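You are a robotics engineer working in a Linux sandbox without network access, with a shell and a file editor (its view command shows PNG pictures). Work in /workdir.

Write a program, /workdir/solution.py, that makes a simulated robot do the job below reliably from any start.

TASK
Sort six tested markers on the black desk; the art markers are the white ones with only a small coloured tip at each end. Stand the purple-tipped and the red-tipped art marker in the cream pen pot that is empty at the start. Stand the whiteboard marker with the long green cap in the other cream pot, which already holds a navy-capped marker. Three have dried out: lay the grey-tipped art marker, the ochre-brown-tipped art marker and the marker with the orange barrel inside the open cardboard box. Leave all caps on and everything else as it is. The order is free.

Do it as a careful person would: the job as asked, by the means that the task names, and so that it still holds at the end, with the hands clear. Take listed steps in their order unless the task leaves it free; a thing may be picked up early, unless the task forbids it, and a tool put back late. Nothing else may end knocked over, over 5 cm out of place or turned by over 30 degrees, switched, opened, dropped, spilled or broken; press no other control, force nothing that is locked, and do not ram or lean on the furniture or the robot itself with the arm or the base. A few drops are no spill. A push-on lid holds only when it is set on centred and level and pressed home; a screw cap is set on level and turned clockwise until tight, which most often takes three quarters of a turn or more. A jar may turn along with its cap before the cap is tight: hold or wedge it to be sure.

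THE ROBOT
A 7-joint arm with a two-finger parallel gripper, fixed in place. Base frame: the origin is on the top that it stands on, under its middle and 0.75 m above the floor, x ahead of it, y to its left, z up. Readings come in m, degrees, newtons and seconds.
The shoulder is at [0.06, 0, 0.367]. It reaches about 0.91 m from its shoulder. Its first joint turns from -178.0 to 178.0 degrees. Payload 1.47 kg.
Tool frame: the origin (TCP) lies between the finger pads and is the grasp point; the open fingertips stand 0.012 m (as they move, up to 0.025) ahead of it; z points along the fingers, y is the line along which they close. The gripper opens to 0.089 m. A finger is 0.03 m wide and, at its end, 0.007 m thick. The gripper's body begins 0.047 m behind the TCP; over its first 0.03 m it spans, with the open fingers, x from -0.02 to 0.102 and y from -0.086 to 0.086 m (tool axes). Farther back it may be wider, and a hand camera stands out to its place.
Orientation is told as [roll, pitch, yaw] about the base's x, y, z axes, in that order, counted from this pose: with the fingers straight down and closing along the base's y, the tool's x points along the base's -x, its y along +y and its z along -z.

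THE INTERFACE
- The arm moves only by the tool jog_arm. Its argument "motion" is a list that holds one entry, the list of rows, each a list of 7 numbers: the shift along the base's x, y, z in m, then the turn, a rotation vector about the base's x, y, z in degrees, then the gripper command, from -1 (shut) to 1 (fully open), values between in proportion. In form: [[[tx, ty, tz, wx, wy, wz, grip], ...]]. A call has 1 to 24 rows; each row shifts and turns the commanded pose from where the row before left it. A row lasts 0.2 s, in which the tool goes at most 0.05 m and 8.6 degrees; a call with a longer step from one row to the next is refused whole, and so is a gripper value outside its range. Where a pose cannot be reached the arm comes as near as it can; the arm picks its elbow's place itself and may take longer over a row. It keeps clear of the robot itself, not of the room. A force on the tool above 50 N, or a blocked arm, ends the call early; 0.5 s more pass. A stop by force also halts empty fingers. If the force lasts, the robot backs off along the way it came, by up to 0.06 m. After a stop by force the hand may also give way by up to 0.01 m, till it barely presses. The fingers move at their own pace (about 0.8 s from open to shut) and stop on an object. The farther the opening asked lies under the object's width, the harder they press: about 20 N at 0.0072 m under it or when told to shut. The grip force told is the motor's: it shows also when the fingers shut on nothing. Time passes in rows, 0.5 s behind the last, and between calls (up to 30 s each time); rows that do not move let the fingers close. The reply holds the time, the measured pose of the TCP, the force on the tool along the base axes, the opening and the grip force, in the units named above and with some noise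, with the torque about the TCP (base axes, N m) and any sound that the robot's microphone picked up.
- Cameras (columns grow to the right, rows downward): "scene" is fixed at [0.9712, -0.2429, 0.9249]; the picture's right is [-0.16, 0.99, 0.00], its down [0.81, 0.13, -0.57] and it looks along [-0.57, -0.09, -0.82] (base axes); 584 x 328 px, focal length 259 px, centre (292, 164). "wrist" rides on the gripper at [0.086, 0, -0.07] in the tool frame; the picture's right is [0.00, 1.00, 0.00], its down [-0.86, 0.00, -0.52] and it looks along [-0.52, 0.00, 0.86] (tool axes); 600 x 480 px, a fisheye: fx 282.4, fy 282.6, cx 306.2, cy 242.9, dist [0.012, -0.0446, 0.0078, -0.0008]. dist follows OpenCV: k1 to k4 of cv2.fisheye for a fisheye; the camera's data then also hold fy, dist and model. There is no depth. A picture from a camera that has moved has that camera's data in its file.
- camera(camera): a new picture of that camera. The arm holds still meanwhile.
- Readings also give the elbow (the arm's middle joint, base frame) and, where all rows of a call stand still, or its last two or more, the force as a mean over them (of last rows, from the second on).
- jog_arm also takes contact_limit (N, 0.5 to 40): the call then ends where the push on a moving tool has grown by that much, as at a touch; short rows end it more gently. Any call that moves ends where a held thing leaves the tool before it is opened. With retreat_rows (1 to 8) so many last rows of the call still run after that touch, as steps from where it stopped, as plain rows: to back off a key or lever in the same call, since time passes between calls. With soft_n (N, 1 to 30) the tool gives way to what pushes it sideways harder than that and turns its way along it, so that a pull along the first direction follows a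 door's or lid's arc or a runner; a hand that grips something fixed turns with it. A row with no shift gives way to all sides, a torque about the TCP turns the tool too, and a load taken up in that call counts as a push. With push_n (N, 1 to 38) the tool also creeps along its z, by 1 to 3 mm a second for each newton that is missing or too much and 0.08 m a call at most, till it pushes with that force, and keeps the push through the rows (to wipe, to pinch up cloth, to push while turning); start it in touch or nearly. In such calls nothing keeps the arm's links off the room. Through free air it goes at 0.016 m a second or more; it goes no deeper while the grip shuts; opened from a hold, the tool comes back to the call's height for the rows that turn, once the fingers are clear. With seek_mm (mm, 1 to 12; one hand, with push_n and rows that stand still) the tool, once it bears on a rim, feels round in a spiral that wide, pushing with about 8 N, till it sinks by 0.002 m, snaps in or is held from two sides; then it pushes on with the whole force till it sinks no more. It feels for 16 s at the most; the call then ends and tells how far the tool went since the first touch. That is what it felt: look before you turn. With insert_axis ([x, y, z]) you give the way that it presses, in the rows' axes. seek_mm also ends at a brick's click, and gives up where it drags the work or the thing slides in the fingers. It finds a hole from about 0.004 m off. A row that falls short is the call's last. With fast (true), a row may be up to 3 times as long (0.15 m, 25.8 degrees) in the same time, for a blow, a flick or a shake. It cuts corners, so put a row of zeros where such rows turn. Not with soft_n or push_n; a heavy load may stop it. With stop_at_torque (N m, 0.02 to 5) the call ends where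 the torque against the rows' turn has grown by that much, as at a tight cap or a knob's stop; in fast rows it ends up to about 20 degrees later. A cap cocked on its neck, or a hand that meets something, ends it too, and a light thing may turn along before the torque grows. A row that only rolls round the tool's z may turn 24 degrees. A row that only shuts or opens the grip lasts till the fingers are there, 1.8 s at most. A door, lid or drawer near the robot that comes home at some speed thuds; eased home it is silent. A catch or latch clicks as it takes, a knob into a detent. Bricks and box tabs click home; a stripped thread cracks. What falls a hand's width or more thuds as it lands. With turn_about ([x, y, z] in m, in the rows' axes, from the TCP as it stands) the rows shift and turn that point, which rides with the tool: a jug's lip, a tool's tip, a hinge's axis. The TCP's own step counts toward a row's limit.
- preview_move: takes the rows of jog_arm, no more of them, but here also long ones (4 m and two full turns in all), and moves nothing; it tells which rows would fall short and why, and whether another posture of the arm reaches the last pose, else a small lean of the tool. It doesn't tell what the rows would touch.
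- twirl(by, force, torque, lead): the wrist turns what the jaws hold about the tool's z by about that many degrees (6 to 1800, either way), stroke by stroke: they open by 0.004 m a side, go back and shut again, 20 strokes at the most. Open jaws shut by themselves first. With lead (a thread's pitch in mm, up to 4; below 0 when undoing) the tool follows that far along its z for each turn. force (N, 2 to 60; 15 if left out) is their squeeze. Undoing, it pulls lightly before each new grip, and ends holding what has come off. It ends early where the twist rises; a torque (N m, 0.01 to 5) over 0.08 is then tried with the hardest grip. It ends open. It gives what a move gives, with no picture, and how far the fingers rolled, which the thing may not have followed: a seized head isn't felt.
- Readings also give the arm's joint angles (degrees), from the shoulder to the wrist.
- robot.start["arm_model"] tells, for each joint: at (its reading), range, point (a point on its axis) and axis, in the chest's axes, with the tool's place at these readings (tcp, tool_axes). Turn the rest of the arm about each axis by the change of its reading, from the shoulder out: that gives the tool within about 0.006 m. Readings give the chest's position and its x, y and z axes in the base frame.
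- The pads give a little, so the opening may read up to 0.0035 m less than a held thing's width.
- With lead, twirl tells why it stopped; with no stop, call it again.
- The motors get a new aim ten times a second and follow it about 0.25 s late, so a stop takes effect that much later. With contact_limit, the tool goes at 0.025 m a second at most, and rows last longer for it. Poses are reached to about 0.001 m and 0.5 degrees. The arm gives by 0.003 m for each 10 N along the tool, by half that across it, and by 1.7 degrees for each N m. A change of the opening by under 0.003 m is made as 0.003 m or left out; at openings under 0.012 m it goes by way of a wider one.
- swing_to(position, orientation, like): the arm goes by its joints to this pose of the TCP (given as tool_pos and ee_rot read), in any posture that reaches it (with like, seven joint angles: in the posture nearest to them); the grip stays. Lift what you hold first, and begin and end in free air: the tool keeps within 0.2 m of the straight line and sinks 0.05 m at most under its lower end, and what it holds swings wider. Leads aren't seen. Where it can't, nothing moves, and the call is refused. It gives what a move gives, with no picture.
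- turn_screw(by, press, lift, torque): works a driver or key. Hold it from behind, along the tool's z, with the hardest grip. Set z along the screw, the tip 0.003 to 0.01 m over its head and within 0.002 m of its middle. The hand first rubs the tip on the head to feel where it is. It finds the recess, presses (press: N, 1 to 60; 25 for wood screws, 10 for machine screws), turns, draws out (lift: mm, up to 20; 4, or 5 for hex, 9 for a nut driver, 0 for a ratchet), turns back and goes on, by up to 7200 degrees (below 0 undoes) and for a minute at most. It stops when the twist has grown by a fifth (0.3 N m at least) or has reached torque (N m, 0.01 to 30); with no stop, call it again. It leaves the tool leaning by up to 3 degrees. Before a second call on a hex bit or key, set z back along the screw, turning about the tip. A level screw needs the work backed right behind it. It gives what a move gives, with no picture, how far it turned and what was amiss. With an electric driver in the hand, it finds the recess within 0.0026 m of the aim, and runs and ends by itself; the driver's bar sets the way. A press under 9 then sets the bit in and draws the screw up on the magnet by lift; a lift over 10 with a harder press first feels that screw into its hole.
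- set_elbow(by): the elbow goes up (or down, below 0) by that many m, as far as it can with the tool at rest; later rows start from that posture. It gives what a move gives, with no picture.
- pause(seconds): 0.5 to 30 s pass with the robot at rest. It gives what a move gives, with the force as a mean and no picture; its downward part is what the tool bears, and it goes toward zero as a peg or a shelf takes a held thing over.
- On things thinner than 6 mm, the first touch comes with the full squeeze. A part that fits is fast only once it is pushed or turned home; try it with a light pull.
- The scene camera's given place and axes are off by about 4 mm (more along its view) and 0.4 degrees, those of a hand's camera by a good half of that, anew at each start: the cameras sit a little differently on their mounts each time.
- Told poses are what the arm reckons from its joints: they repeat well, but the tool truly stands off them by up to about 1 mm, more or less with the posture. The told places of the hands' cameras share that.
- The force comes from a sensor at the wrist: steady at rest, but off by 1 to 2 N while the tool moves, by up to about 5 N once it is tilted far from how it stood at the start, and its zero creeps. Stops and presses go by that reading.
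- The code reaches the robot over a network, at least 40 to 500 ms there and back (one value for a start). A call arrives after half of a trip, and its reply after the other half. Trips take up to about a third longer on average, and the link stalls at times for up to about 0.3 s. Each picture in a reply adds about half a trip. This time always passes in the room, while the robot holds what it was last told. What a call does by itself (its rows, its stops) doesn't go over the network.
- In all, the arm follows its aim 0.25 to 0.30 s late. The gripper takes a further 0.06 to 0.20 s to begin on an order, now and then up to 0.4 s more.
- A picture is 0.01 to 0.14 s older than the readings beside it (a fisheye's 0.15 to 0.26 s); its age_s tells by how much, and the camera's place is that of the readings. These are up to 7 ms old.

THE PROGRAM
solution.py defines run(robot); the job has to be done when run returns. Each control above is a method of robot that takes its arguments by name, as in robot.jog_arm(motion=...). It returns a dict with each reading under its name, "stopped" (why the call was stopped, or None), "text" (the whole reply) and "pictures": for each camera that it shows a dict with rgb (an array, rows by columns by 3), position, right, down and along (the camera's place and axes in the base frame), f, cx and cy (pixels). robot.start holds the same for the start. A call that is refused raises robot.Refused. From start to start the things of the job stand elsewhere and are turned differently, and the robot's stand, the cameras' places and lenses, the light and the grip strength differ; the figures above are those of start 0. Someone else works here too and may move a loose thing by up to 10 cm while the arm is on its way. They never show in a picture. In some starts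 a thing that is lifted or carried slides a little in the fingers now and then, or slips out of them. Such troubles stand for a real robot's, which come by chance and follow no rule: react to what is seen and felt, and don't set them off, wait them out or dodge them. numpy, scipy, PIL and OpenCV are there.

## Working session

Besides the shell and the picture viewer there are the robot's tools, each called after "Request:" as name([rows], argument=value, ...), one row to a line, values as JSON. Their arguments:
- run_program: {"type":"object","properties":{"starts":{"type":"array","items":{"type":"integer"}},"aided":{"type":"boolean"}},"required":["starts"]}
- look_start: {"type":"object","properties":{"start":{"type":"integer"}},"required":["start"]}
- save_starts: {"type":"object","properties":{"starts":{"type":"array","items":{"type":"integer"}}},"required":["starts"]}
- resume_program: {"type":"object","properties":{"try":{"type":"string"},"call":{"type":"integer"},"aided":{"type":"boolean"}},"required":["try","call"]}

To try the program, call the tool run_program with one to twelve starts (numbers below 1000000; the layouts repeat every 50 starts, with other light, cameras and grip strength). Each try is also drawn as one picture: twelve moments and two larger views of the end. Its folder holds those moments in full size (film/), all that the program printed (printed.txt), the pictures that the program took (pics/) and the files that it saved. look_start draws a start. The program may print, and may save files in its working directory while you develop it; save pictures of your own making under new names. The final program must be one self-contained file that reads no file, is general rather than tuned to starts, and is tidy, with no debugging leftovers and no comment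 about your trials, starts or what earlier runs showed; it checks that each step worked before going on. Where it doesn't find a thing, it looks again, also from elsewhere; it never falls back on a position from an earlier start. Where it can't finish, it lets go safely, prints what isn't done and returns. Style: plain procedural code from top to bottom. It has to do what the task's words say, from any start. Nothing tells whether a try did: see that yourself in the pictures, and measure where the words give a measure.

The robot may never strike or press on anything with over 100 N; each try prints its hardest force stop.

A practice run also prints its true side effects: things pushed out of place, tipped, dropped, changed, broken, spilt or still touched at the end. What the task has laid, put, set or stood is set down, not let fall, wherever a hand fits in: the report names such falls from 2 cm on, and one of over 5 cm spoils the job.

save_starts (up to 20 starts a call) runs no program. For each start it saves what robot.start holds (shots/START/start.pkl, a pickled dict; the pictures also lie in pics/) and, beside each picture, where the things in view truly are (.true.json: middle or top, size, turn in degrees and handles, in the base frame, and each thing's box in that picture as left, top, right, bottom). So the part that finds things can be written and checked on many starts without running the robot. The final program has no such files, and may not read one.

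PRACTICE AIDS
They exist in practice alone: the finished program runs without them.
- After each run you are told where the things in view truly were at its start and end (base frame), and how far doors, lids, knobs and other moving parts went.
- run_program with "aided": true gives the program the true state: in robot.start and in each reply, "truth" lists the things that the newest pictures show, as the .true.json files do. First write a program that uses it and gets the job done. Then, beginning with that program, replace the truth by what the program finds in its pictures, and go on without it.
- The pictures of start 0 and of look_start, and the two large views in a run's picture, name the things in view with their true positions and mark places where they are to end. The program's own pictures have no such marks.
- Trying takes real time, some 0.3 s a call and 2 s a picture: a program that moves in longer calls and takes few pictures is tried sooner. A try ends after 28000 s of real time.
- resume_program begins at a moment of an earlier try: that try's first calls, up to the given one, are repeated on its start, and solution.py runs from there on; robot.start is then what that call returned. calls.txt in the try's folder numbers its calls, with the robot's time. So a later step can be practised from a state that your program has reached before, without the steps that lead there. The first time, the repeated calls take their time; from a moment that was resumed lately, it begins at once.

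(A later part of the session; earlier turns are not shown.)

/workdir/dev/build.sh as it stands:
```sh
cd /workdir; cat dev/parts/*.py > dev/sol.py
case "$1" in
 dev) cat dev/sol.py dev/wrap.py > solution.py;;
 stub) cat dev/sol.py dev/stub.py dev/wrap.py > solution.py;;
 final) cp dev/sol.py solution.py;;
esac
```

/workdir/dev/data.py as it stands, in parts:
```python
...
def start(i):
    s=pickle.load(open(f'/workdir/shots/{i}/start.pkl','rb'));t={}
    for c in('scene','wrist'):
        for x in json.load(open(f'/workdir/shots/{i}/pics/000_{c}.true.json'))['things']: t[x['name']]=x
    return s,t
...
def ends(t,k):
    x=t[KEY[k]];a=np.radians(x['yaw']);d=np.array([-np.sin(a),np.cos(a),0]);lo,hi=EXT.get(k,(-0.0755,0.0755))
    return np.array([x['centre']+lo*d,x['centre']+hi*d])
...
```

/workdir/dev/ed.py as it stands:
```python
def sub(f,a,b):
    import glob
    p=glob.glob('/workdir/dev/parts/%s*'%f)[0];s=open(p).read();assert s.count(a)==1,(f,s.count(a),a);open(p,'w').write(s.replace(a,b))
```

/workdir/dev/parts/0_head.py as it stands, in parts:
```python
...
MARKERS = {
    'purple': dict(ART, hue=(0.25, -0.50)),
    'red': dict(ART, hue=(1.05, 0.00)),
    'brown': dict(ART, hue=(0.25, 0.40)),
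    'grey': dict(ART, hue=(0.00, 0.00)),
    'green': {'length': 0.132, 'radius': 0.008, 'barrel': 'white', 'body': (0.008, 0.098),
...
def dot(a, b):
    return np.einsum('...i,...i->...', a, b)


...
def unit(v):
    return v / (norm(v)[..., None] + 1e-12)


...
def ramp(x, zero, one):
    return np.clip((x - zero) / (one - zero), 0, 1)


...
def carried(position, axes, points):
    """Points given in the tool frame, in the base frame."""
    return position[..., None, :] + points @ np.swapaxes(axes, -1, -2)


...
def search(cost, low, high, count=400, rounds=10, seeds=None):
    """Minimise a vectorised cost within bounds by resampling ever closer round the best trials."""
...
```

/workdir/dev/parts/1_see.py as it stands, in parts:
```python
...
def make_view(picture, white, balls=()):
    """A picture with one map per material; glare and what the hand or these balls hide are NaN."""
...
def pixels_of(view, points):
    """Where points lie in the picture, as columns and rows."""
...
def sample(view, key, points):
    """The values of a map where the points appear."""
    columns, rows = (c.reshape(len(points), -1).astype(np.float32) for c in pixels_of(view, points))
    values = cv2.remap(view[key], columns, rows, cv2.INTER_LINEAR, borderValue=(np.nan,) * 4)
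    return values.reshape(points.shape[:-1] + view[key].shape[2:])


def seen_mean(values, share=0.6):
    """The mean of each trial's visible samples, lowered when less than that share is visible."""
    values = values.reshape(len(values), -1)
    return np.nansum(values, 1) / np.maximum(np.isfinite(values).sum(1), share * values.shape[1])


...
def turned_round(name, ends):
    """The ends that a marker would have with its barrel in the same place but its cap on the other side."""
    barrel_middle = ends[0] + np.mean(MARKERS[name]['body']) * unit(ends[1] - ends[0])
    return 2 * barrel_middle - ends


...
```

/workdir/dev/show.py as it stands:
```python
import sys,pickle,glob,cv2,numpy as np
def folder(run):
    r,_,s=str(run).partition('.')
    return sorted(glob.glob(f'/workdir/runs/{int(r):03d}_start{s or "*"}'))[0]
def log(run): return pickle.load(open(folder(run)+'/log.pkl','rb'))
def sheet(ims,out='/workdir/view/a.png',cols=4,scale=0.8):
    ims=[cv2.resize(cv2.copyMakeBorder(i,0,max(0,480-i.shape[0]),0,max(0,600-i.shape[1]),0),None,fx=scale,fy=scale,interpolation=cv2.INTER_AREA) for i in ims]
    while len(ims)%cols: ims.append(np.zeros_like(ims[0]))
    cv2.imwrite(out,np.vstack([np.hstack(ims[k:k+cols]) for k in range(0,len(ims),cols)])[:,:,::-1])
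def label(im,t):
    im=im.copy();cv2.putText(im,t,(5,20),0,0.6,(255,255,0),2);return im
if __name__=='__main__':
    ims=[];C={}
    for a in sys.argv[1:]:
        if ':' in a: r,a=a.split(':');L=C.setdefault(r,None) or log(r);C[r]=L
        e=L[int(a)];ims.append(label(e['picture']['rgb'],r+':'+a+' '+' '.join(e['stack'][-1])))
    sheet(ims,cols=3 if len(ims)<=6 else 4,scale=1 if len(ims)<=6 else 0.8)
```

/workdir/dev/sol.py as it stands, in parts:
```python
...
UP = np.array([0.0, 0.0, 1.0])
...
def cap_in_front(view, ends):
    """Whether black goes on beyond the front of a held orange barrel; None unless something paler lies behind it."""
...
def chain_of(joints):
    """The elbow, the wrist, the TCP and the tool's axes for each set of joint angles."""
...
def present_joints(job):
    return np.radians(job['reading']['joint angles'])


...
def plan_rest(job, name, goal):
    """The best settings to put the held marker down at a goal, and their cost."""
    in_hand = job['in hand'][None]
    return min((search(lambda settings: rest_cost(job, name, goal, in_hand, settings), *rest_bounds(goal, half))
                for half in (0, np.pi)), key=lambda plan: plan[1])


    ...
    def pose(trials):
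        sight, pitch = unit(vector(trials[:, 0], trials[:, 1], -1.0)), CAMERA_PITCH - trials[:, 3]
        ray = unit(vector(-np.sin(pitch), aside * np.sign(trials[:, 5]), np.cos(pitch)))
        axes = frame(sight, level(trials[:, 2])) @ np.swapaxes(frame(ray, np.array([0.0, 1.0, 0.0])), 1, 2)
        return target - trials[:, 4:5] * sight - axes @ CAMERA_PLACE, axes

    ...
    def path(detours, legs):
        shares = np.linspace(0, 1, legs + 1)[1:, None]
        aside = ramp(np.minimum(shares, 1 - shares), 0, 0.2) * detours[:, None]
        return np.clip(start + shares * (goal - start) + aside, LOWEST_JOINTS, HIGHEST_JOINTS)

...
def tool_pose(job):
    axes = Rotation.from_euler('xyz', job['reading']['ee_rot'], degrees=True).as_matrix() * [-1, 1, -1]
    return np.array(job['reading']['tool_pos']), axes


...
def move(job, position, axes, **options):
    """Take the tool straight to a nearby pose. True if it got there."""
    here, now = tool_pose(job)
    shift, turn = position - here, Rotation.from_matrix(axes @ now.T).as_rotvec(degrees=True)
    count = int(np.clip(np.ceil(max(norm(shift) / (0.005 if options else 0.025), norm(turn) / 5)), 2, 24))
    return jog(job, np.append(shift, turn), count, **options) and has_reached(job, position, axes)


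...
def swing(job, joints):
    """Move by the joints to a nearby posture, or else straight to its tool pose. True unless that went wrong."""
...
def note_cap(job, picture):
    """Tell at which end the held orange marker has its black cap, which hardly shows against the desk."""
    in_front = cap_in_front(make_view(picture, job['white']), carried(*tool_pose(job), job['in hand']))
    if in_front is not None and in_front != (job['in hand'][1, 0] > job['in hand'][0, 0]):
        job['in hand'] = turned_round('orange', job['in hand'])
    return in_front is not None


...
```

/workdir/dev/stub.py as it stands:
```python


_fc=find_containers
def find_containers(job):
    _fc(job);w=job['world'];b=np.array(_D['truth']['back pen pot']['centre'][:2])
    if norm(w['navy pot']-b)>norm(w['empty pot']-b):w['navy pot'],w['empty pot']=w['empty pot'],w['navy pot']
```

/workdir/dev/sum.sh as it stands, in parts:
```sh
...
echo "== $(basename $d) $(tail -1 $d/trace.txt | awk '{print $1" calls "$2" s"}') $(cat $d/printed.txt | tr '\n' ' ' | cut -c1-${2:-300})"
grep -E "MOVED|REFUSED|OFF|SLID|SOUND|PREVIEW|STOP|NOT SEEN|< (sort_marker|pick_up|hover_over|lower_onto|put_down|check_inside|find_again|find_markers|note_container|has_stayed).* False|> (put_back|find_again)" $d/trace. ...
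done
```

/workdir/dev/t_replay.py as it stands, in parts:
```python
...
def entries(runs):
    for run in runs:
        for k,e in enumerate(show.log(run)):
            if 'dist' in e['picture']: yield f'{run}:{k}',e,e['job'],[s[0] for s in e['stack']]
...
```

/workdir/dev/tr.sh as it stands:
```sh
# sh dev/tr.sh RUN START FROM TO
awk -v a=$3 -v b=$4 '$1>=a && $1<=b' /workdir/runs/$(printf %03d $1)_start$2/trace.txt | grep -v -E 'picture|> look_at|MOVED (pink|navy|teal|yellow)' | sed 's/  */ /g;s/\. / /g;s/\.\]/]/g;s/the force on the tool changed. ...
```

View /workdir/view/a.png

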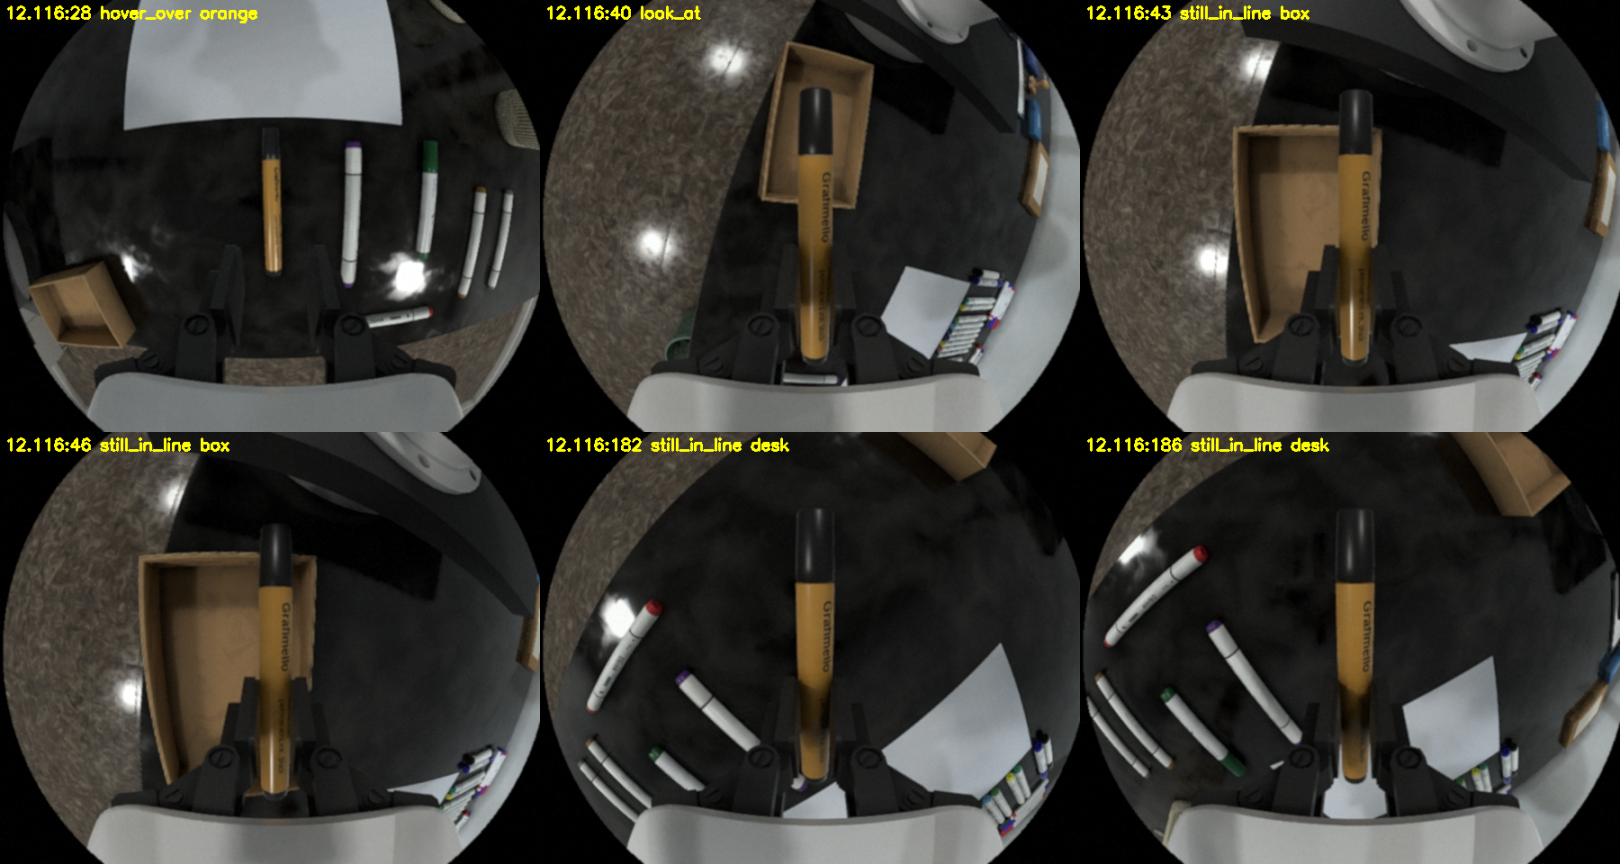

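```bash
cd /workdir/dev && cat > t_cap.py <<'EOF'
from t_replay import *
ims=[]
for run in sys.argv[1:]:
  for tag,e,job,st in entries([run]):
    if job['held']!='orange' or st[-1]!='look_at':continue
    v=make_view(e['picture'],job['white']);ends=carried(*tool_pose(job),job['in hand'])
    along = unit(ends[1] - ends[0]) * np.sign(dot(ends[0] - ends[1], v['down']))
    first, last = MARKERS['orange']['body']
    middle = (ends + turned_round('orange', ends)).mean(0) / 2
    stretch = middle + ((last - first) / 2 + np.linspace(0.016, 0.024, 5))[:, None] * along
    v = dict(v, behind=np.maximum(v['card'], ramp(v['light'], 0.3, 0.4)))
    P=stretch + np.reshape([0, -0.012, 0.012], (3, 1, 1)) * v['right']
    print(tag,e['call'],cap_in_front(v,ends),np.round(seen_mean(sample(v,'behind',P))*100),np.round(100*sample(v,'light',P)[0]),np.round(100*sample(v,'card',P)[0]),1e3*job['in hand'].ravel())
    im=e['picture']['rgb'].copy()
    for c,r in zip(*pixels_of(v,P.reshape(-1,3))):im[int(r),int(c)]=(0,255,0)
    ims.append(show.label(cv2.resize(im[20:260,160:460],None,fx=2,fy=2,interpolation=cv2.INTER_NEAREST),tag))
show.sheet(ims[:12],cols=4,scale=0.7)
EOF
python t_cap.py 12.116
```

```text
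12.116:7 37 None [ 45. 100. 100.] [24. 28. 34. 39. 41.] [0. 0. 0. 0. 0.] [ 59.8  -0.   42.  -80.3  -0.   -2.7]
12.116:8 40 False [ 68. 100. 100.] [27. 34. 44. 54. 62.] [0. 0. 0. 0. 0.] [ 59.8  -0.   42.  -80.3  -0.   -2.7]
12.116:11 53 True [  4.  73. 100.] [20. 23. 25. 28. 30.] [0. 0. 0. 0. 0.] [ 59.8  -0.   42.  -80.3  -0.   -2.7]
12.116:14 67 True [ 22. 100. 100.] [38. 33. 30. 25. 23.] [0. 0. 0. 0. 0.] [ 59.8  -0.   42.  -80.3  -0.   -2.7]
12.116:17 80 True [  0. 100. 100.] [19. 19. 23. 24. 26.] [0. 0. 0. 0. 0.] [ 59.8  -0.   42.  -80.3  -0.   -2.7]
12.116:24 116 False [ 92.  89. 100.] [36. 46. 56. 62. 59.] [0. 0. 0. 0. 0.] [ 63.4   0.   43.2 -76.7   0.   -1.3]
12.116:27 128 True [  8. 100. 100.] [25. 27. 29. 29. 28.] [0. 0. 0. 0. 0.] [ 63.4   0.   43.2 -76.7   0.   -1.3]
12.116:30 140 True [  4.  84. 100.] [21. 24. 27. 30. 31.] [0. 0. 0. 0. 0.] [ 63.4   0.   43.2 -76.7   0.   -1.3]
12.116:33 153 False [ 68. 100. 100.] [50. 46. 41. 35. 29.] [0. 0. 0. 0. 0.] [ 63.4   0.   43.2 -76.7   0.   -1.3]
12.116:36 166 True [  0.  90. 100.] [14. 16. 16. 20. 22.] [0. 0. 0. 0. 0.] [ 63.4   0.   43.2 -76.7   0.   -1.3]
12.116:74 387 None [ 34. 100. 100.] [22. 25. 31. 37. 42.] [0. 0. 0. 0. 0.] [ 65.2   0.   37.7 -77.5  -0.    2.7]
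12.116:75 390 True [  0. 100. 100.] [20. 22. 23. 24. 23.] [0. 0. 0. 0. 0.] [ 65.2   0.   37.7 -77.5  -0.    2.7]
```

View /workdir/view/a.png

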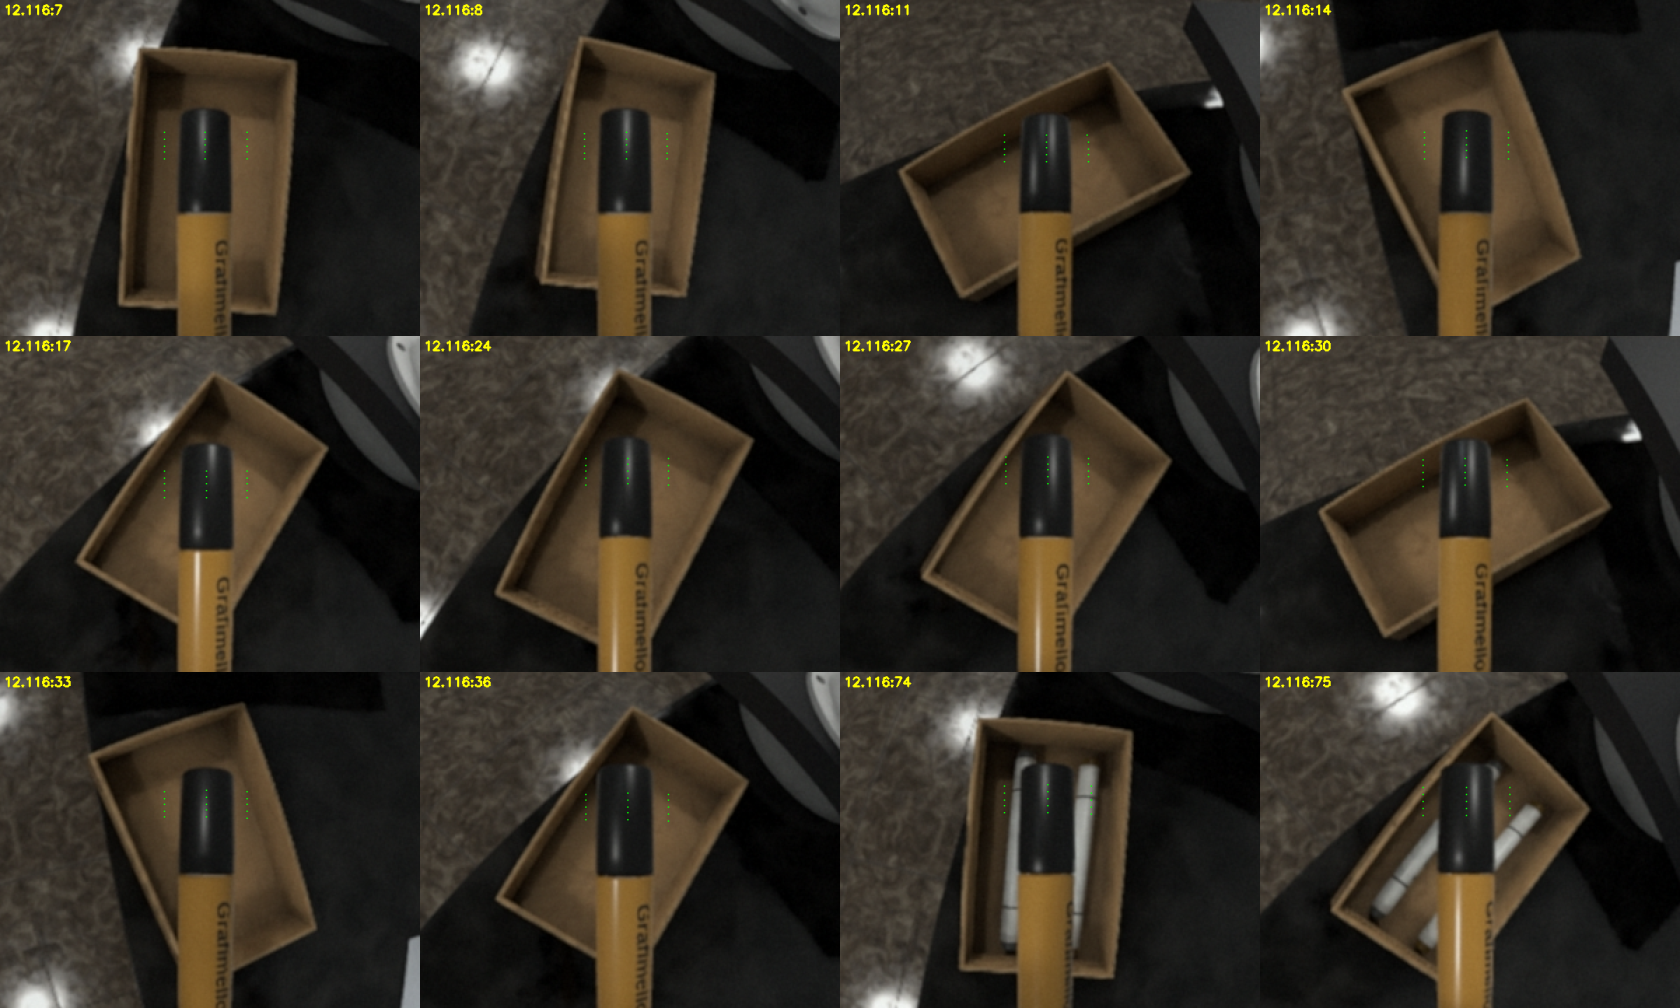

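```bash
cd /workdir && cat > /tmp/e1.py <<'EOF'
import sys;sys.path.insert(0,'/workdir/dev')
from ed import sub
sub('2','''    on, left, right = seen_mean(sample(view, 'behind', stretch + np.reshape([0, -0.012, 0.012], (3, 1, 1)) * view['right']))
    if on > 0.6:
        return False
    return True if on < 0.25 and min(left, right) > 0.6 else None
''','''    offsets = np.array([-0.012, -0.005, -0.0025, 0, 0.0025, 0.005, 0.012])[:, None, None] * view['right']
    left, *on, right = seen_mean(sample(view, 'behind', stretch + offsets))
    if np.mean(on) > 0.75:
        return False
    return True if np.mean(on) < 0.4 and min(left, right) > 0.6 else None
''')
sub('7',"cap_known = cap_known or note_cap(job, picture) or attempt > 2","cap_known = name != 'orange' or note_cap(job, picture) or cap_known or attempt > 2")
sub('7',"settings, cap_known = plan_rest(job, name, goal)[0], name != 'orange'","settings, cap_known = plan_rest(job, name, goal)[0], False")
EOF
python /tmp/e1.py; sh dev/build.sh dev; cd dev; sed -i 's/np.reshape(\[0, -0.012, 0.012\], (3, 1, 1))/np.reshape([-0.012, -0.005, -0.0025, 0, 0.0025, 0.005, 0.012], (7, 1, 1))/; s/,np.round(100\*sample(v,.light.,P)\[0\]).*$/)/' t_cap.py; python t_cap.py 12.116 12.100 12.101 12.102 12.108 12.110 12.111 12.112 12.127 12.139 11.50 11.51 11.53 11.54 11.55 11.57 11.63 11.64 11.74 11.75 11.86 11.88; cd ..; sh dev/tr.sh 12 100 120 140; echo; sh dev/tr.sh 12 108 115 135; echo; sh dev/tr.sh 12 102 73 78;  sh dev/tr.sh 12 102 135 144; echo;  sh dev/tr.sh 12 101 65 70; echo; sh dev/tr.sh 12 110 103 108
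```

```text
12.116:7 37 True [100.   0.   6.  45.   0.   0. 100.]
12.116:8 40 True [100.   0.   0.  68.   0.   0. 100.]
12.116:11 53 True [ 73.   0.   0.   4.  38.   0. 100.]
12.116:14 67 True [100.   0.   1.  22.   0.   0. 100.]
12.116:17 80 True [100.   0.   0.   0.   3.   0. 100.]
12.116:24 116 True [ 89.   0.   0.  92.   0.   0. 100.]
12.116:27 128 True [100.   0.   0.   8.  61.   0. 100.]
12.116:30 140 True [ 84.   0.   2.   4.  73.   0. 100.]
12.116:33 153 True [100.   0.   0.  68.   0.   0. 100.]
12.116:36 166 True [ 90.   0.   0.   0.   0.   0. 100.]
12.116:74 387 True [100.   0.   0.  34.   0.   0. 100.]
12.116:75 390 True [100.   0.   0.   0.  88.   0. 100.]
12.100:7 30 False [100. 100. 100. 100. 100. 100. 100.]
12.101:8 36 True [ 99.   0.  76.   0.   0.  94. 100.]
12.102:8 37 None [ 60.   0.   1.   0.   0.   0. 100.]
12.102:9 41 None [100.   0.   0.   0.   0.   0.  25.]
12.102:10 45 True [100.   0.   0.   0.   0.   0. 100.]
12.108:7 34 False [100. 100. 100. 100. 100. 100. 100.]
12.110:8 40 False [100. 100. 100. 100. 100. 100. 100.]
12.111:8 39 True [100.   0.  99.   0.   0.   0. 100.]
12.112:8 40 False [100. 100. 100. 100. 100. 100. 100.]
12.127:8 38 False [100. 100. 100. 100. 100. 100. 100.]
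12.139:8 36 True [100.   0.   1.  18.   0.   0. 100.]
11.50:7 33 False [100. 100. 100. 100. 100. 100. 100.]
11.51:8 38 False [100. 100. 100. 100. 100. 100. 100.]
11.53:7 38 True [100.   0.   0.   0.   0.   0. 100.]
11.54:8 39 True [100.   0. 100.   0.   0.   0. 100.]
11.55:8 38 False [100. 100. 100. 100. 100. 100. 100.]
11.57:8 39 False [100. 100. 100. 100. 100. 100. 100.]
11.63:9 46 False [100. 100. 100. 100. 100. 100. 100.]
11.64:7 35 True [100.   0.   0.  55.  35.   0. 100.]
11.64:8 39 None [100.   0.  76.   0.   0.   0.  35.]
11.64:9 43 True [100.   0.   0.   0.  46.   0. 100.]
11.74:8 39 True [ 94.   0.   0.   5.   0.   0. 100.]
11.75:8 40 True [95.  0. 18. 17.  0.  0. 80.]
11.75:11 52 True [100.   0.   0.   0.  70.   4. 100.]
11.86:8 39 True [100.   0.   8.   0.   0.  68. 100.]
11.88:7 36 True [100.   0.   0.   0.   0.   0. 100.]
11.88:8 44 True [100.   0.   0.   0.   0.   0. 100.]
11.88:9 51 True [100.   0.   0.   0.   0.   0. 100.]
11.88:10 57 True [100.   0.   0.   0.   0.   0. 100.]
11.88:11 64 True [100.   0.   0.   0.   0.   0. 100.]
11.88:14 95 True [100.   0.   0.   0.   0.   0. 100.]
120 193.8 jog [ 0.543 -0.351 0.03 ] [ -6 72 -25 67 -21 68 127] w 0.0325 F [ 0.1 0.3 -0.2] 
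121 196.1 jog [ 0.542 -0.351 0.029] [ -6 72 -25 67 -21 68 127] w 0.0160 F [0.4 0.2 0 ] 
122 197.3 jog [ 0.543 -0.35 0.153] [ -2 57 -28 74 -22 74 122] w 0.0160 F [ 0.7 0.3 -0.5] 
122 198.9 < pick_up green True 
122 198.9 > put_down navy pot
122 198.9 < plan_rest green navy pot ([-0.001, 0.01, 2.463, 0.002, 0.003, 0.018], 0.165) 
123 198.9 swing [ 0.704 -0.186 0.316] [ -8 51 -2 44 -18 89 48] w 0.0160 
125 203.6 < note_held None 
125 203.6 < note_container navy pot True 0.59 
125 203.6 < standing_in navy ([[0.757, -0.262, 0.006], [0.812, -0.231, 0.133]], 0.929) 
125 203.6 < note_contents navy pot None navy 
125 203.6 < plan_rest green navy pot ([0.003, 0.013, 2.576, 0.001, 0.002, 0.021], 0.139) 
125 203.6 > lower_onto navy pot
126 203.6 REFUSED swing_to it found no way there; nothing moved
127 203.6 jog [ 0.709 -0.19 0.315] [-11 62 -1 24 -12 99 51] w 0.0160 F [ 0 0.3 -0.2] REACH
127 206.5 < lower_onto navy pot False 
128 206.5 swing [ 0.718 -0.284 0.308] [-22 54 5 41 -12 79 -6] w 0.0160 
130 209.7 < note_held None 
130 209.7 < note_container navy pot True 0.62 
130 209.7 < standing_in navy ([[0.756, -0.257, 0.006], [0.812, -0.226, 0.133]], 0.898) 
130 209.7 < note_contents navy pot None navy 
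130 209.7 < plan_rest green navy pot ([-0.001, 0.014, 2.455, 0.001, 0.004, 0.018], 0.132) 
130 209.7 > lower_onto navy pot
131 209.7 REFUSED swing_to it found no way there; nothing moved
132 209.7 jog [ 0.723 -0.271 0.301] [-23 65 5 22 -5 90 8] w 0.0160 F [-0.1 0.3 -0.1] REACH
132 213.0 < lower_onto navy pot False 
133 213.0 swing [ 0.769 -0.18 0.297] [-9 48 -5 55 -6 65 29] w 0.0160 
134 214.6 swing [ 0.746 -0.094 0.289] [ 2 31 -10 88 -11 40 52] w 0.0160 
136 217.2 < note_held None 
136 217.2 < note_container navy pot True 0.55 
136 217.2 < standing_in navy ([[0.75, -0.261, 0.006], [0.811, -0.234, 0.131]], 0.936) 
136 217.2 < note_contents navy pot None navy 
136 217.2 < plan_rest green navy pot ([0.0, 0.016, 2.463, 0.001, 0.004, 0.02], 0.123) 
136 217.2 > lower_onto navy pot
137 217.2 swing [ 0.768 -0.144 0.266] [-16 45 4 66 6 56 74] w 0.0160 
138 220.1 swing [ 0.767 -0.226 0.302] [-36 58 21 44 21 72 97] w 0.0160 
140 222.6 < note_held None 
140 222.6 < still_in_line navy pot True 

115 218.5 jog [0.729 0.135 0.032] [ 24 80 -11 41 -18 69 120] w 0.0159 F [ 0.3 -0.1 -0.1] 
116 220.1 jog [0.729 0.135 0.156] [ 26 65 -12 48 -17 77 116] w 0.0159 F [0.8 0.1 0 ] 
116 222.2 < pick_up green True 
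116 222.2 > put_down navy pot
116 222.2 < plan_rest green navy pot ([-0.022, -0.004, 2.152, 0.007, 0.0, 0.003], 0.817) 
117 222.2 swing [0.738 0.426 0.313] [33 58 -2 41 -0 56 64] w 0.0159 
119 227.1 < note_held None 
119 227.1 < note_container navy pot True 0.58 
119 227.1 < standing_in navy ([[0.813, 0.347, 0.006], [0.831, 0.408, 0.133]], 0.918) 
119 227.1 < note_contents navy pot None navy 
119 227.1 < plan_rest green navy pot ([-0.021, -0.002, 2.601, 0.006, -0.003, 0.009], 0.933) 
119 227.1 > lower_onto navy pot
120 227.1 REFUSED swing_to it found no way there; nothing moved
121 227.1 jog [0.758 0.414 0.308] [27 66 6 27 6 61 80] w 0.0159 F [ 0.1 -0.1 -0.6] REACH
121 231.7 < lower_onto navy pot False 
122 231.7 swing [0.764 0.359 0.318] [15 59 17 40 10 60 37] w 0.0159 
124 235.1 < note_held None 
124 235.1 < note_container navy pot True 0.48 
124 235.1 < standing_in navy ([[0.812, 0.347, 0.006], [0.833, 0.408, 0.133]], 0.916) 
124 235.1 < note_contents navy pot None navy 
124 235.1 < plan_rest green navy pot ([-0.011, 0.009, 2.807, 0.006, -0.005, 0.017], 0.831) 
124 235.1 > lower_onto navy pot
125 235.1 REFUSED swing_to it found no way there; nothing moved
126 235.1 jog [0.772 0.364 0.313] [16 70 19 22 13 68 56] w 0.0159 F [ 0.4 0.1 -1.1] REACH
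126 239.4 < lower_onto navy pot False 
127 239.4 REFUSED swing_to it found no way there; nothing moved
128 239.4 jog [0.704 0.451 0.287] [ 35 59 6 40 -17 61 43] w 0.0159 F [ 0.4 -0.5 -0.9] 
130 244.7 < note_held None 
130 244.7 < note_container navy pot True 0.56 
130 244.7 < standing_in navy ([[0.813, 0.347, 0.006], [0.833, 0.408, 0.133]], 0.924) 
130 244.7 < note_contents navy pot None navy 
130 244.7 < plan_rest green navy pot ([-0.022, -0.003, 2.106, 0.007, -0.001, 0.002], 0.875) 
130 244.7 > lower_onto navy pot
131 244.7 REFUSED swing_to it found no way there; nothing moved
132 244.7 jog [0.753 0.449 0.285] [ 31 57 3 52 2 36 101] w 0.0159 F [ 0.3 0 -0.9] 
133 251.4 swing [0.818 0.376 0.298] [ 27 55 -0 63 23 12 159] w 0.0159 
135 255.1 < note_held None 
135 255.1 < still_in_line navy pot True 

 74 138.1 < note_held None 
 74 138.1 < note_container empty pot True 0.87 
 74 138.1 < note_contents empty pot None 
 74 138.1 < plan_rest purple empty pot ([0.006, 0.013, 1.966, 0.0, 0.006, 0.014], 0.028) 
 74 138.1 > lower_onto empty pot
 75 138.1 REFUSED swing_to it found no way there; nothing moved
 76 138.1 jog [0.85 0.212 0.309] [17 54 -5 53 13 40 10] w 0.0149 F [-0.4 0 -0.6] 
 77 144.8 swing [0.851 0.243 0.313] [17 51 -1 62 12 26 86] w 0.0149 
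 78 147.5 swing [0.846 0.255 0.316] [ 20 48 -2 71 20 12 158] w 0.0149 
136 269.9 < note_held None 
136 269.9 < note_container navy pot True 0.76 
136 269.9 < standing_in navy ([[0.816, 0.354, 0.006], [0.835, 0.408, 0.136]], 0.935) 
136 269.9 < note_contents navy pot None navy 
136 269.9 < plan_rest green navy pot ([-0.021, -0.003, 1.807, 0.005, -0.0, 0.0], 0.589) 
136 269.9 > lower_onto navy pot
137 269.9 REFUSED swing_to it found no way there; nothing moved
138 269.9 jog [0.761 0.39 0.31 ] [ 26 57 5 44 -3 53 -29] w 0.0159 F [-0.1 0.1 -0.8] 
139 276.3 REFUSED swing_to it found no way there; nothing moved
140 276.3 jog [0.792 0.38 0.302] [ 23 60 12 44 -17 46 -91] w 0.0159 F [-0.3 0.1 -1.2] 
141 280.6 REFUSED swing_to it found no way there; nothing moved
142 280.6 jog [0.819 0.377 0.3 ] [ 22 64 16 40 -32 41 -151] w 0.0159 F [-0.4 -0.2 -0.7] 
144 286.3 < note_held None 
144 286.3 < still_in_line navy pot True 

 66 105.8 < note_held None 
 66 105.8 < note_container empty pot True 0.88 
 66 105.8 < note_contents empty pot None 
 66 105.8 < plan_rest purple empty pot ([0.008, 0.006, 1.8, 0.0, 0.01, 0.005], 0.034) 
 66 105.8 > lower_onto empty pot
 67 105.8 REFUSED swing_to it found no way there; nothing moved
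 68 105.8 jog [0.796 0.235 0.317] [ 10 38 8 88 -35 7 -146] w 0.0148 F [ 0.2 -0.3 -1.1] 
 70 114.1 < note_held None 
 70 114.1 < still_in_line empty pot True 

104 165.2 < note_held None 
104 165.2 < note_container empty pot True 0.81 
104 165.2 < standing_in purple ([[0.832, 0.209, 0.006], [0.833, 0.209, 0.157]], 0.934) 
104 165.2 < note_contents empty pot None purple 
104 165.2 < plan_rest red empty pot ([-0.004, 0.01, 1.947, 0.0, -0.004, 0.012], 0.038) 
104 165.2 > lower_onto empty pot
105 165.2 REFUSED swing_to it found no way there; nothing moved
106 165.2 jog [0.794 0.231 0.319] [ 23 37 -4 90 34 3 146] w 0.0150 F [-0.2 -0.1 -0.3] 
108 174.2 < note_held None 
108 174.2 < still_in_line empty pot True 
```

```bash
cd /workdir && ls runs/012_start101; for s in 101:67 110:105 102:75 102:137 100:126 108:120 108:131; do r=${s%:*}; c=${s#*:}; echo "== $s"; sed -n "$((c-4)),$((c+1))p" runs/012_start$r/calls.txt | cut -c1-330; done; cat dev/exp1.py | head -40
```

```text
calls.txt
film
film.png
log.pkl
pics
printed.txt
solution.py
trace.txt
== 101:67
63 102.9 s swing_to
64 104.7 s swing_to
65 105.8 s pause
66 106.0 s camera
67 112.9 s jog_arm
68 114.1 s pause
== 110:105
101 161.6 s swing_to
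102 164.1 s swing_to
103 165.2 s pause
104 165.3 s camera
105 173.1 s jog_arm
106 174.2 s pause
== 102:75
71 134.2 s swing_to
72 136.6 s swing_to
73 138.1 s pause
74 138.5 s camera
75 144.8 s jog_arm
76 147.5 s swing_to
== 102:137
133 268.4 s swing_to
134 269.9 s pause
135 270.4 s camera
136 276.3 s jog_arm
137 280.6 s jog_arm
138 284.8 s jog_arm
== 100:126
122 198.9 s jog_arm
123 202.5 s swing_to
124 203.6 s pause
125 203.7 s camera
126 206.5 s jog_arm
127 208.6 s swing_to
== 108:120
116 222.2 s jog_arm
117 225.8 s swing_to
118 227.1 s pause
119 227.5 s camera
120 231.7 s jog_arm
121 233.7 s swing_to
== 108:131
127 245.1 s camera
128 251.4 s jog_arm
129 253.7 s swing_to
130 255.1 s pause
131 255.5 s camera
132 259.1 s jog_arm

np.set_printoptions(precision=0, suppress=True, linewidth=200)
def run(robot):
    F=open('trace.txt','w')
    job = {'robot': robot, 'reading': robot.start,'held':None,'opening':WIDE_OPEN}
    def sw(q):
        q=np.radians(q);_,_,p,a=chain_of(q[None]);t=job['reading']['clock']
        r=job['reading'];swing(job,p[0],a[0],q)
        print('  swing',np.degrees(q),'->',np.array(job['reading']['joint angles']),'REFUSED' if r is job['reading'] else '','z %.2f'%p[0,2],'%.1fs'%(job['reading']['clock']-t),file=F)
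    def jogpath(A,G,parts,elbow=False):
        qs=np.radians(np.linspace(A,G,201));_,_,P,T=chain_of(qs)
        steps=np.abs(rows_through(job,P,T));prog=np.cumsum(np.maximum(norm(steps[:,:3])/0.035,norm(steps[:,3:6])/7))
        stops=np.searchsorted(prog,np.linspace(0,prog[-1],int(prog[-1])+2)[1:])
        for part in np.array_split(stops,parts):
            jog(job,rows_through(job,P[part],T[part]))
            print('  jog',len(part),np.degrees(qs[part[-1]]),'->',np.array(job['reading']['joint angles']),'%.3f'%norm(tool_pose(job)[0]-P[part[-1]]),file=F)
            if elbow:
                job['reading']=robot.set_elbow(by=0.2);print('     elbow',np.array(job['reading']['joint angles']),file=F)
    A=np.array([13,20,-8,119,32,44,-110.]);W=np.array([-125,46,123,162,-30,62,-115.])
    _,_,p,a=chain_of(np.radians(W)[None]);G=np.degrees(joints_for(p,a)[0][0]);print('G',G,file=F)
    sw([20,10,0,110,0,60,-60]);sw(A)
    print('jog whole',file=F);jogpath(A,G,1)
    for k in range(2):job['reading']=robot.set_elbow(by=0.3);print('     elbow',np.array(job['reading']['joint angles']),job['reading']['text'][:100],file=F)
    sw(G);sw([20,10,0,110,0,60,-60]);sw(A)
    print('jog parts',file=F);jogpath(A,G,5)
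    sw([20,10,0,110,0,60,-60]);sw(A)
    print('jog parts elbow',file=F);jogpath(A,G,4,True)
    sw([20,10,0,110,0,60,-60]);sw(A)
    print('swing whole',file=F);sw(G)
    for z in (0.18,0.15,0.13,0.11):
        q=np.degrees(joints_for(p*[1,1,0]+[-0.05,0,z],a)[0][0]);sw(q)
    sw([20,10,0,110,0,60,-60])
    for q in ([20,10,0,110,0,60,170],[20,10,0,110,0,60,-170],[-30,-20,0,160,0,60,170],[-30,-20,0,160,0,60,-170],[20,50,0,60,0,60,0]):sw(q)
    F.close()
```

```bash
cd /workdir && sh dev/tr.sh 12 101 62 68; sh dev/tr.sh 12 110 100 103;  sh dev/tr.sh 12 102 70 73; sh dev/tr.sh 12 102 132 135; cat > dev/exp2.py <<'EOF'

np.set_printoptions(precision=0, suppress=True, linewidth=200)
def run(robot):
    job = {'robot': robot, 'reading': robot.start,'held':'purple','opening':0.015}
    def sw(q,dz=0,like=True,tag=''):
        _,_,(p,),(a,)=chain_of(np.radians(q)[None])
        o=Rotation.from_matrix(a*[-1,1,-1]).as_euler('xyz',degrees=True)
        kw=dict(position=(p+dz*UP).tolist(),orientation=o.tolist())
        if like:kw['like']=list(map(float,q))
        try:
            r=robot.swing_to(**kw);job['reading']=r
            print(tag,q,dz,like,'->',np.array(r['joint angles']),'%.3f %.3f %.3f'%tuple(r['tool_pos']));return True
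        except robot.Refused as e:print(tag,q,dz,like,'REFUSED',str(e)[:100]);return False
    A=np.array(robot.start['joint angles']);G=np.array([10,38,8,88,-35,7,-146.])
    print(A,robot.start.keys())
    for s in (1,0.75,0.5,0.25):
        if sw(A+s*(G-A),tag='share %.2f'%s):sw(A,tag='   back')
    for dz in (0.03,0.08):
        if sw(G,dz):sw(A,tag='   back')
    if sw(G,0,False):sw(A,tag='   back')
    for s in (0.25,0.5,0.75,1):sw(A+s*(G-A),tag='chain %.2f'%s)
    for dz in (-0.02,-0.04,-0.06):sw(G,dz)
EOF
cat dev/sol.py dev/exp2.py > solution.py
```

```text
 62 99.3 swing [0.719 0.177 0.24 ] [22 42 -5 74 -9 58 6] w 0.0148 
 63 101.1 swing [0.774 0.171 0.287] [ 15 45 -2 64 -2 56 -37] w 0.0148 
 64 102.9 swing [0.814 0.162 0.316] [ 9 48 2 56 6 53 -81] w 0.0148 
 66 105.8 < note_held None 
 66 105.8 < note_container empty pot True 0.88 
 66 105.8 < note_contents empty pot None 
 66 105.8 < plan_rest purple empty pot ([0.008, 0.006, 1.8, 0.0, 0.01, 0.005], 0.034) 
 66 105.8 > lower_onto empty pot
 67 105.8 REFUSED swing_to it found no way there; nothing moved
 68 105.8 jog [0.796 0.235 0.317] [ 10 38 8 88 -35 7 -146] w 0.0148 F [ 0.2 -0.3 -1.1] 
100 157.2 swing [0.688 0.006 0.178] [ -6 29 5 120 -12 -2 28] w 0.0150 
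101 160.1 swing [0.782 0.131 0.239] [10 40 1 86 -8 26 52] w 0.0150 
102 161.6 swing [0.781 0.286 0.317] [23 50 0 53 -7 54 80] w 0.0150 
 70 128.1 swing [0.706 0.166 0.173] [ 30 53 -13 66 -15 66 62] w 0.0149 
 71 131.9 swing [0.777 0.184 0.226] [20 55 -6 54 -8 60 1] w 0.0149 
 72 134.2 swing [0.844 0.164 0.311] [ 10 57 3 43 -2 54 -61] w 0.0149 
132 259.7 jog [0.731 0.037 0.155] [ -20 61 19 62 25 69 -110] w 0.0159 F [0.4 0.9 0 ] 
132 261.8 < pick_up green True 
132 261.8 > put_down navy pot
132 261.8 < plan_rest green navy pot ([-0.021, -0.003, 2.207, 0.006, -0.001, 0.001], 0.664) 
133 261.8 swing [0.757 0.203 0.216] [ 5 57 10 54 18 64 -39] w 0.0159 
134 265.8 swing [0.724 0.402 0.32 ] [29 53 -0 47 11 60 31] w 0.0159 
```

Request:
resume_program(try="012_start101", call=65)

```text
start 101: the program ran to its end; ended at 133 s after 19 calls; force stops 0; side effects: art purple/cap is still touched; picture: runs/013_start101/film.png
truly, at the start (base frame, m): purple-tipped art marker middle [0.54, 0.07, 0.007], turned 0.0 degrees; front pen pot middle [0.807, 0.238, 0.057], turned 161.0 degrees; green-capped Fernsteep whiteboard marker middle [0.63, 0.082, 0.008], turned 0.0 degrees; back pen pot middle [0.707, 0.378, 0.057], turned 20.0 degrees; brown-tipped art marker middle [0.72, 0.03, 0.007], turned 0.0 degrees; cardboard box top [0.288, 0.007, 0.003], turned -161.0 degrees; orange permanent marker middle [0.46, 0.082, 0.008], turned 0.0 degrees; grey-tipped art marker middle [0.79, 0.03, 0.007], turned 0.0 degrees; red-tipped art marker middle [0.59, -0.06, 0.007], turned 90.0 degrees; chisel end cap middle [0.386, 0.401, 0.007], turned -177.0 degrees; chisel end cap middle [0.402, 0.401, 0.007], turned -178.0 degrees; chisel end cap middle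 [0.418, 0.401, 0.007], turned -178.0 degrees; chisel end cap middle [0.354, 0.4, 0.007], turned -176.0 degrees; chisel end cap middle [0.434, 0.404, 0.007], turned -178.0 degrees; chisel end cap middle [0.338, 0.4, 0.007], turned -176.0 degrees; paper sheet middle [0.448, 0.278, 0.001], its own corners [[0.3, 0.173, 0.0], [0.597, 0.174, 0.002], [0.596, 0.383, 0.002], [0.299, 0.383, 0.001]], 100% lying open
truly, at the end (base frame, m): purple-tipped art marker middle [0.814, 0.255, 0.199], turned -77.0 degrees; front pen pot middle [0.807, 0.238, 0.057], turned 161.0 degrees; green-capped Fernsteep whiteboard marker middle [0.63, 0.082, 0.008], turned 0.0 degrees; back pen pot middle [0.707, 0.378, 0.057], turned 20.0 degrees; brown-tipped art marker middle [0.72, 0.03, 0.007], turned 0.0 degrees; cardboard box top [0.288, 0.007, 0.003], turned -161.0 degrees; orange permanent marker middle [0.284, 0.027, 0.012], turned 106.0 degrees; grey-tipped art marker middle [0.79, 0.03, 0.007], turned 0.0 degrees; red-tipped art marker middle [0.59, -0.06, 0.007], turned 90.0 degrees; fine end cap middle [0.815, 0.252, 0.259], turned -77.0 degrees; chisel end cap middle [0.813, 0.257, 0.139], turned 103.0 degrees; marker cap middle [0.731, 0.403, 0.118], turned 0.0 degrees; navy-capped Dolmiska whiteboard marker middle [0.723, 0.378, 0.066], turned 0.0 degrees; fine end cap middle [0.79, 0.09, 0.007], turned 0.0 degrees; fine end cap middle [0.72, 0.09, 0.007], turned 0.0 degrees; marker cap middle [0.63, 0.136, 0.008], turned 0.0 degrees
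[  9.  48.   2.  56.   6.  53. -81.] dict_keys(['stopped', 'text', 'clock', 'tool_pos', 'ee_rot', 'wrist_force', 'mean force', 'wrist_torque', 'gripper_width', 'finger_force', 'joint angles', 'elbow', 'chest position', 'chest axes', 'pictures', 'arm_model'])
share 1.00 [  10.   38.    8.   88.  -35.    7. -146.] 0 True -> [   8.   38.   10.   88.  -38.    7. -144.] 0.792 0.246 0.314
   back [  9.  48.   2.  56.   6.  53. -81.] 0 True REFUSED it found no way there; nothing moved
share 0.75 [  10.   41.    7.   80.  -25.   19. -130.] 0 True -> [   9.   41.    8.   80.  -26.   19. -128.] 0.818 0.202 0.313
   back [  9.  48.   2.  56.   6.  53. -81.] 0 True -> [  9.  49.   2.  55.   6.  54. -81.] 0.814 0.161 0.316
share 0.50 [  10.   43.    5.   72.  -14.   30. -114.] 0 True -> [  11.   43.    3.   72.  -12.   30. -115.] 0.828 0.171 0.312
   back [  9.  48.   2.  56.   6.  53. -81.] 0 True -> [  9.  48.   3.  56.   6.  53. -81.] 0.814 0.160 0.317
share 0.25 [  9.  46.   4.  64.  -4.  42. -97.] 0 True -> [ 10.  46.   2.  63.  -3.  42. -97.] 0.825 0.158 0.312
   back [  9.  48.   2.  56.   6.  53. -81.] 0 True -> [  9.  49.   3.  55.   5.  53. -80.] 0.814 0.162 0.316
 [  10.   38.    8.   88.  -35.    7. -146.] 0.03 True REFUSED it found no way there; nothing moved
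 [  10.   38.    8.   88.  -35.    7. -146.] 0.08 True REFUSED it found no way there; nothing moved
 [  10.   38.    8.   88.  -35.    7. -146.] 0 False -> [  -4.   42.   27.   85.  -60.   14. -131.] 0.793 0.247 0.315
   back [  9.  48.   2.  56.   6.  53. -81.] 0 True -> [  9.  48.   2.  56.   6.  53. -81.] 0.814 0.161 0.316
chain 0.25 [  9.  46.   4.  64.  -4.  42. -97.] 0 True -> [  9.  46.   5.  64.  -5.  42. -96.] 0.825 0.158 0.312
chain 0.50 [  10.   43.    5.   72.  -14.   30. -114.] 0 True -> [   9.   43.    6.   72.  -15.   30. -113.] 0.828 0.171 0.313
chain 0.75 [  10.   41.    7.   80.  -25.   19. -130.] 0 True -> [  10.   41.    7.   80.  -26.   19. -129.] 0.818 0.202 0.315
chain 1.00 [  10.   38.    8.   88.  -35.    7. -146.] 0 True -> [   9.   38.    9.   88.  -38.    7. -144.] 0.792 0.245 0.314
 [  10.   38.    8.   88.  -35.    7. -146.] -0.02 True -> [  11.   40.    6.   88.  -39.    5. -141.] 0.792 0.247 0.294
 [  10.   38.    8.   88.  -35.    7. -146.] -0.04 True -> [  13.   42.    3.   88.  -40.    2. -139.] 0.792 0.247 0.274
 [  10.   38.    8.   88.  -35.    7. -146.] -0.06 True -> [  15.   44.    0.   88.  -42.    0. -137.] 0.792 0.247 0.255
```

```bash
cd /workdir && cat > /tmp/e1.py <<'EOF'
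import sys;sys.path.insert(0,'/workdir/dev')
from ed import sub
sub('2',"np.mean(on) < 0.4 and","np.mean(on) < 0.5 and")
sub('5','''def swing(job, joints):
    """Move by the joints to a nearby posture, or else straight to its tool pose. True unless that went wrong."""''','''def swing(job, joints, halvings=2):
    """Move by the joints to a nearby posture, if need be in shorter legs or straight. True unless that went wrong."""''')
sub('5','''    except job['robot'].Refused:
        return move(job, position, axes)
''','''    except job['robot'].Refused:
        if not halvings:
            return move(job, position, axes)
        return all(swing(job, leg, halvings - 1) for leg in ((present_joints(job) + joints) / 2, joints))
''')
sub('4',"search(cost, np.full(7, -0.6), np.full(7, 0.6), count=50, seeds=seeds)","search(cost, [-0.6, -0.6, -0.6, 0, -0.6, -0.6, -0.6], np.full(7, 0.6), count=50, seeds=seeds)")
EOF
python /tmp/e1.py; sh dev/build.sh dev; sed -i 's/|PREVIEW|STOP|NOT SEEN|/|STOP (the|stopped in row [0-9]:)|REACH|NOT SEEN|/' dev/sum.sh; cat dev/sum.sh
```

```text
# sh dev/sum.sh RUN : one-screen summary of the traces
for d in /workdir/runs/$(printf %03d $1)_start*; do
echo "== $(basename $d) $(tail -1 $d/trace.txt | awk '{print $1" calls "$2" s"}') $(cat $d/printed.txt | tr '\n' ' ' | cut -c1-${2:-300})"
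grep -E "MOVED|REFUSED|OFF|SLID|SOUND|STOP (the|stopped in row [0-9]:)|REACH|NOT SEEN|< (sort_marker|pick_up|hover_over|lower_onto|put_down|check_inside|find_again|find_markers|note_container|has_stayed).* False|> (put_back|find_again)" $d/trace.txt | sed 's/  */ /g;s/\. / /g;s/\.\]/]/g' | cut -c1-170 | head -${3:-14}
done
```

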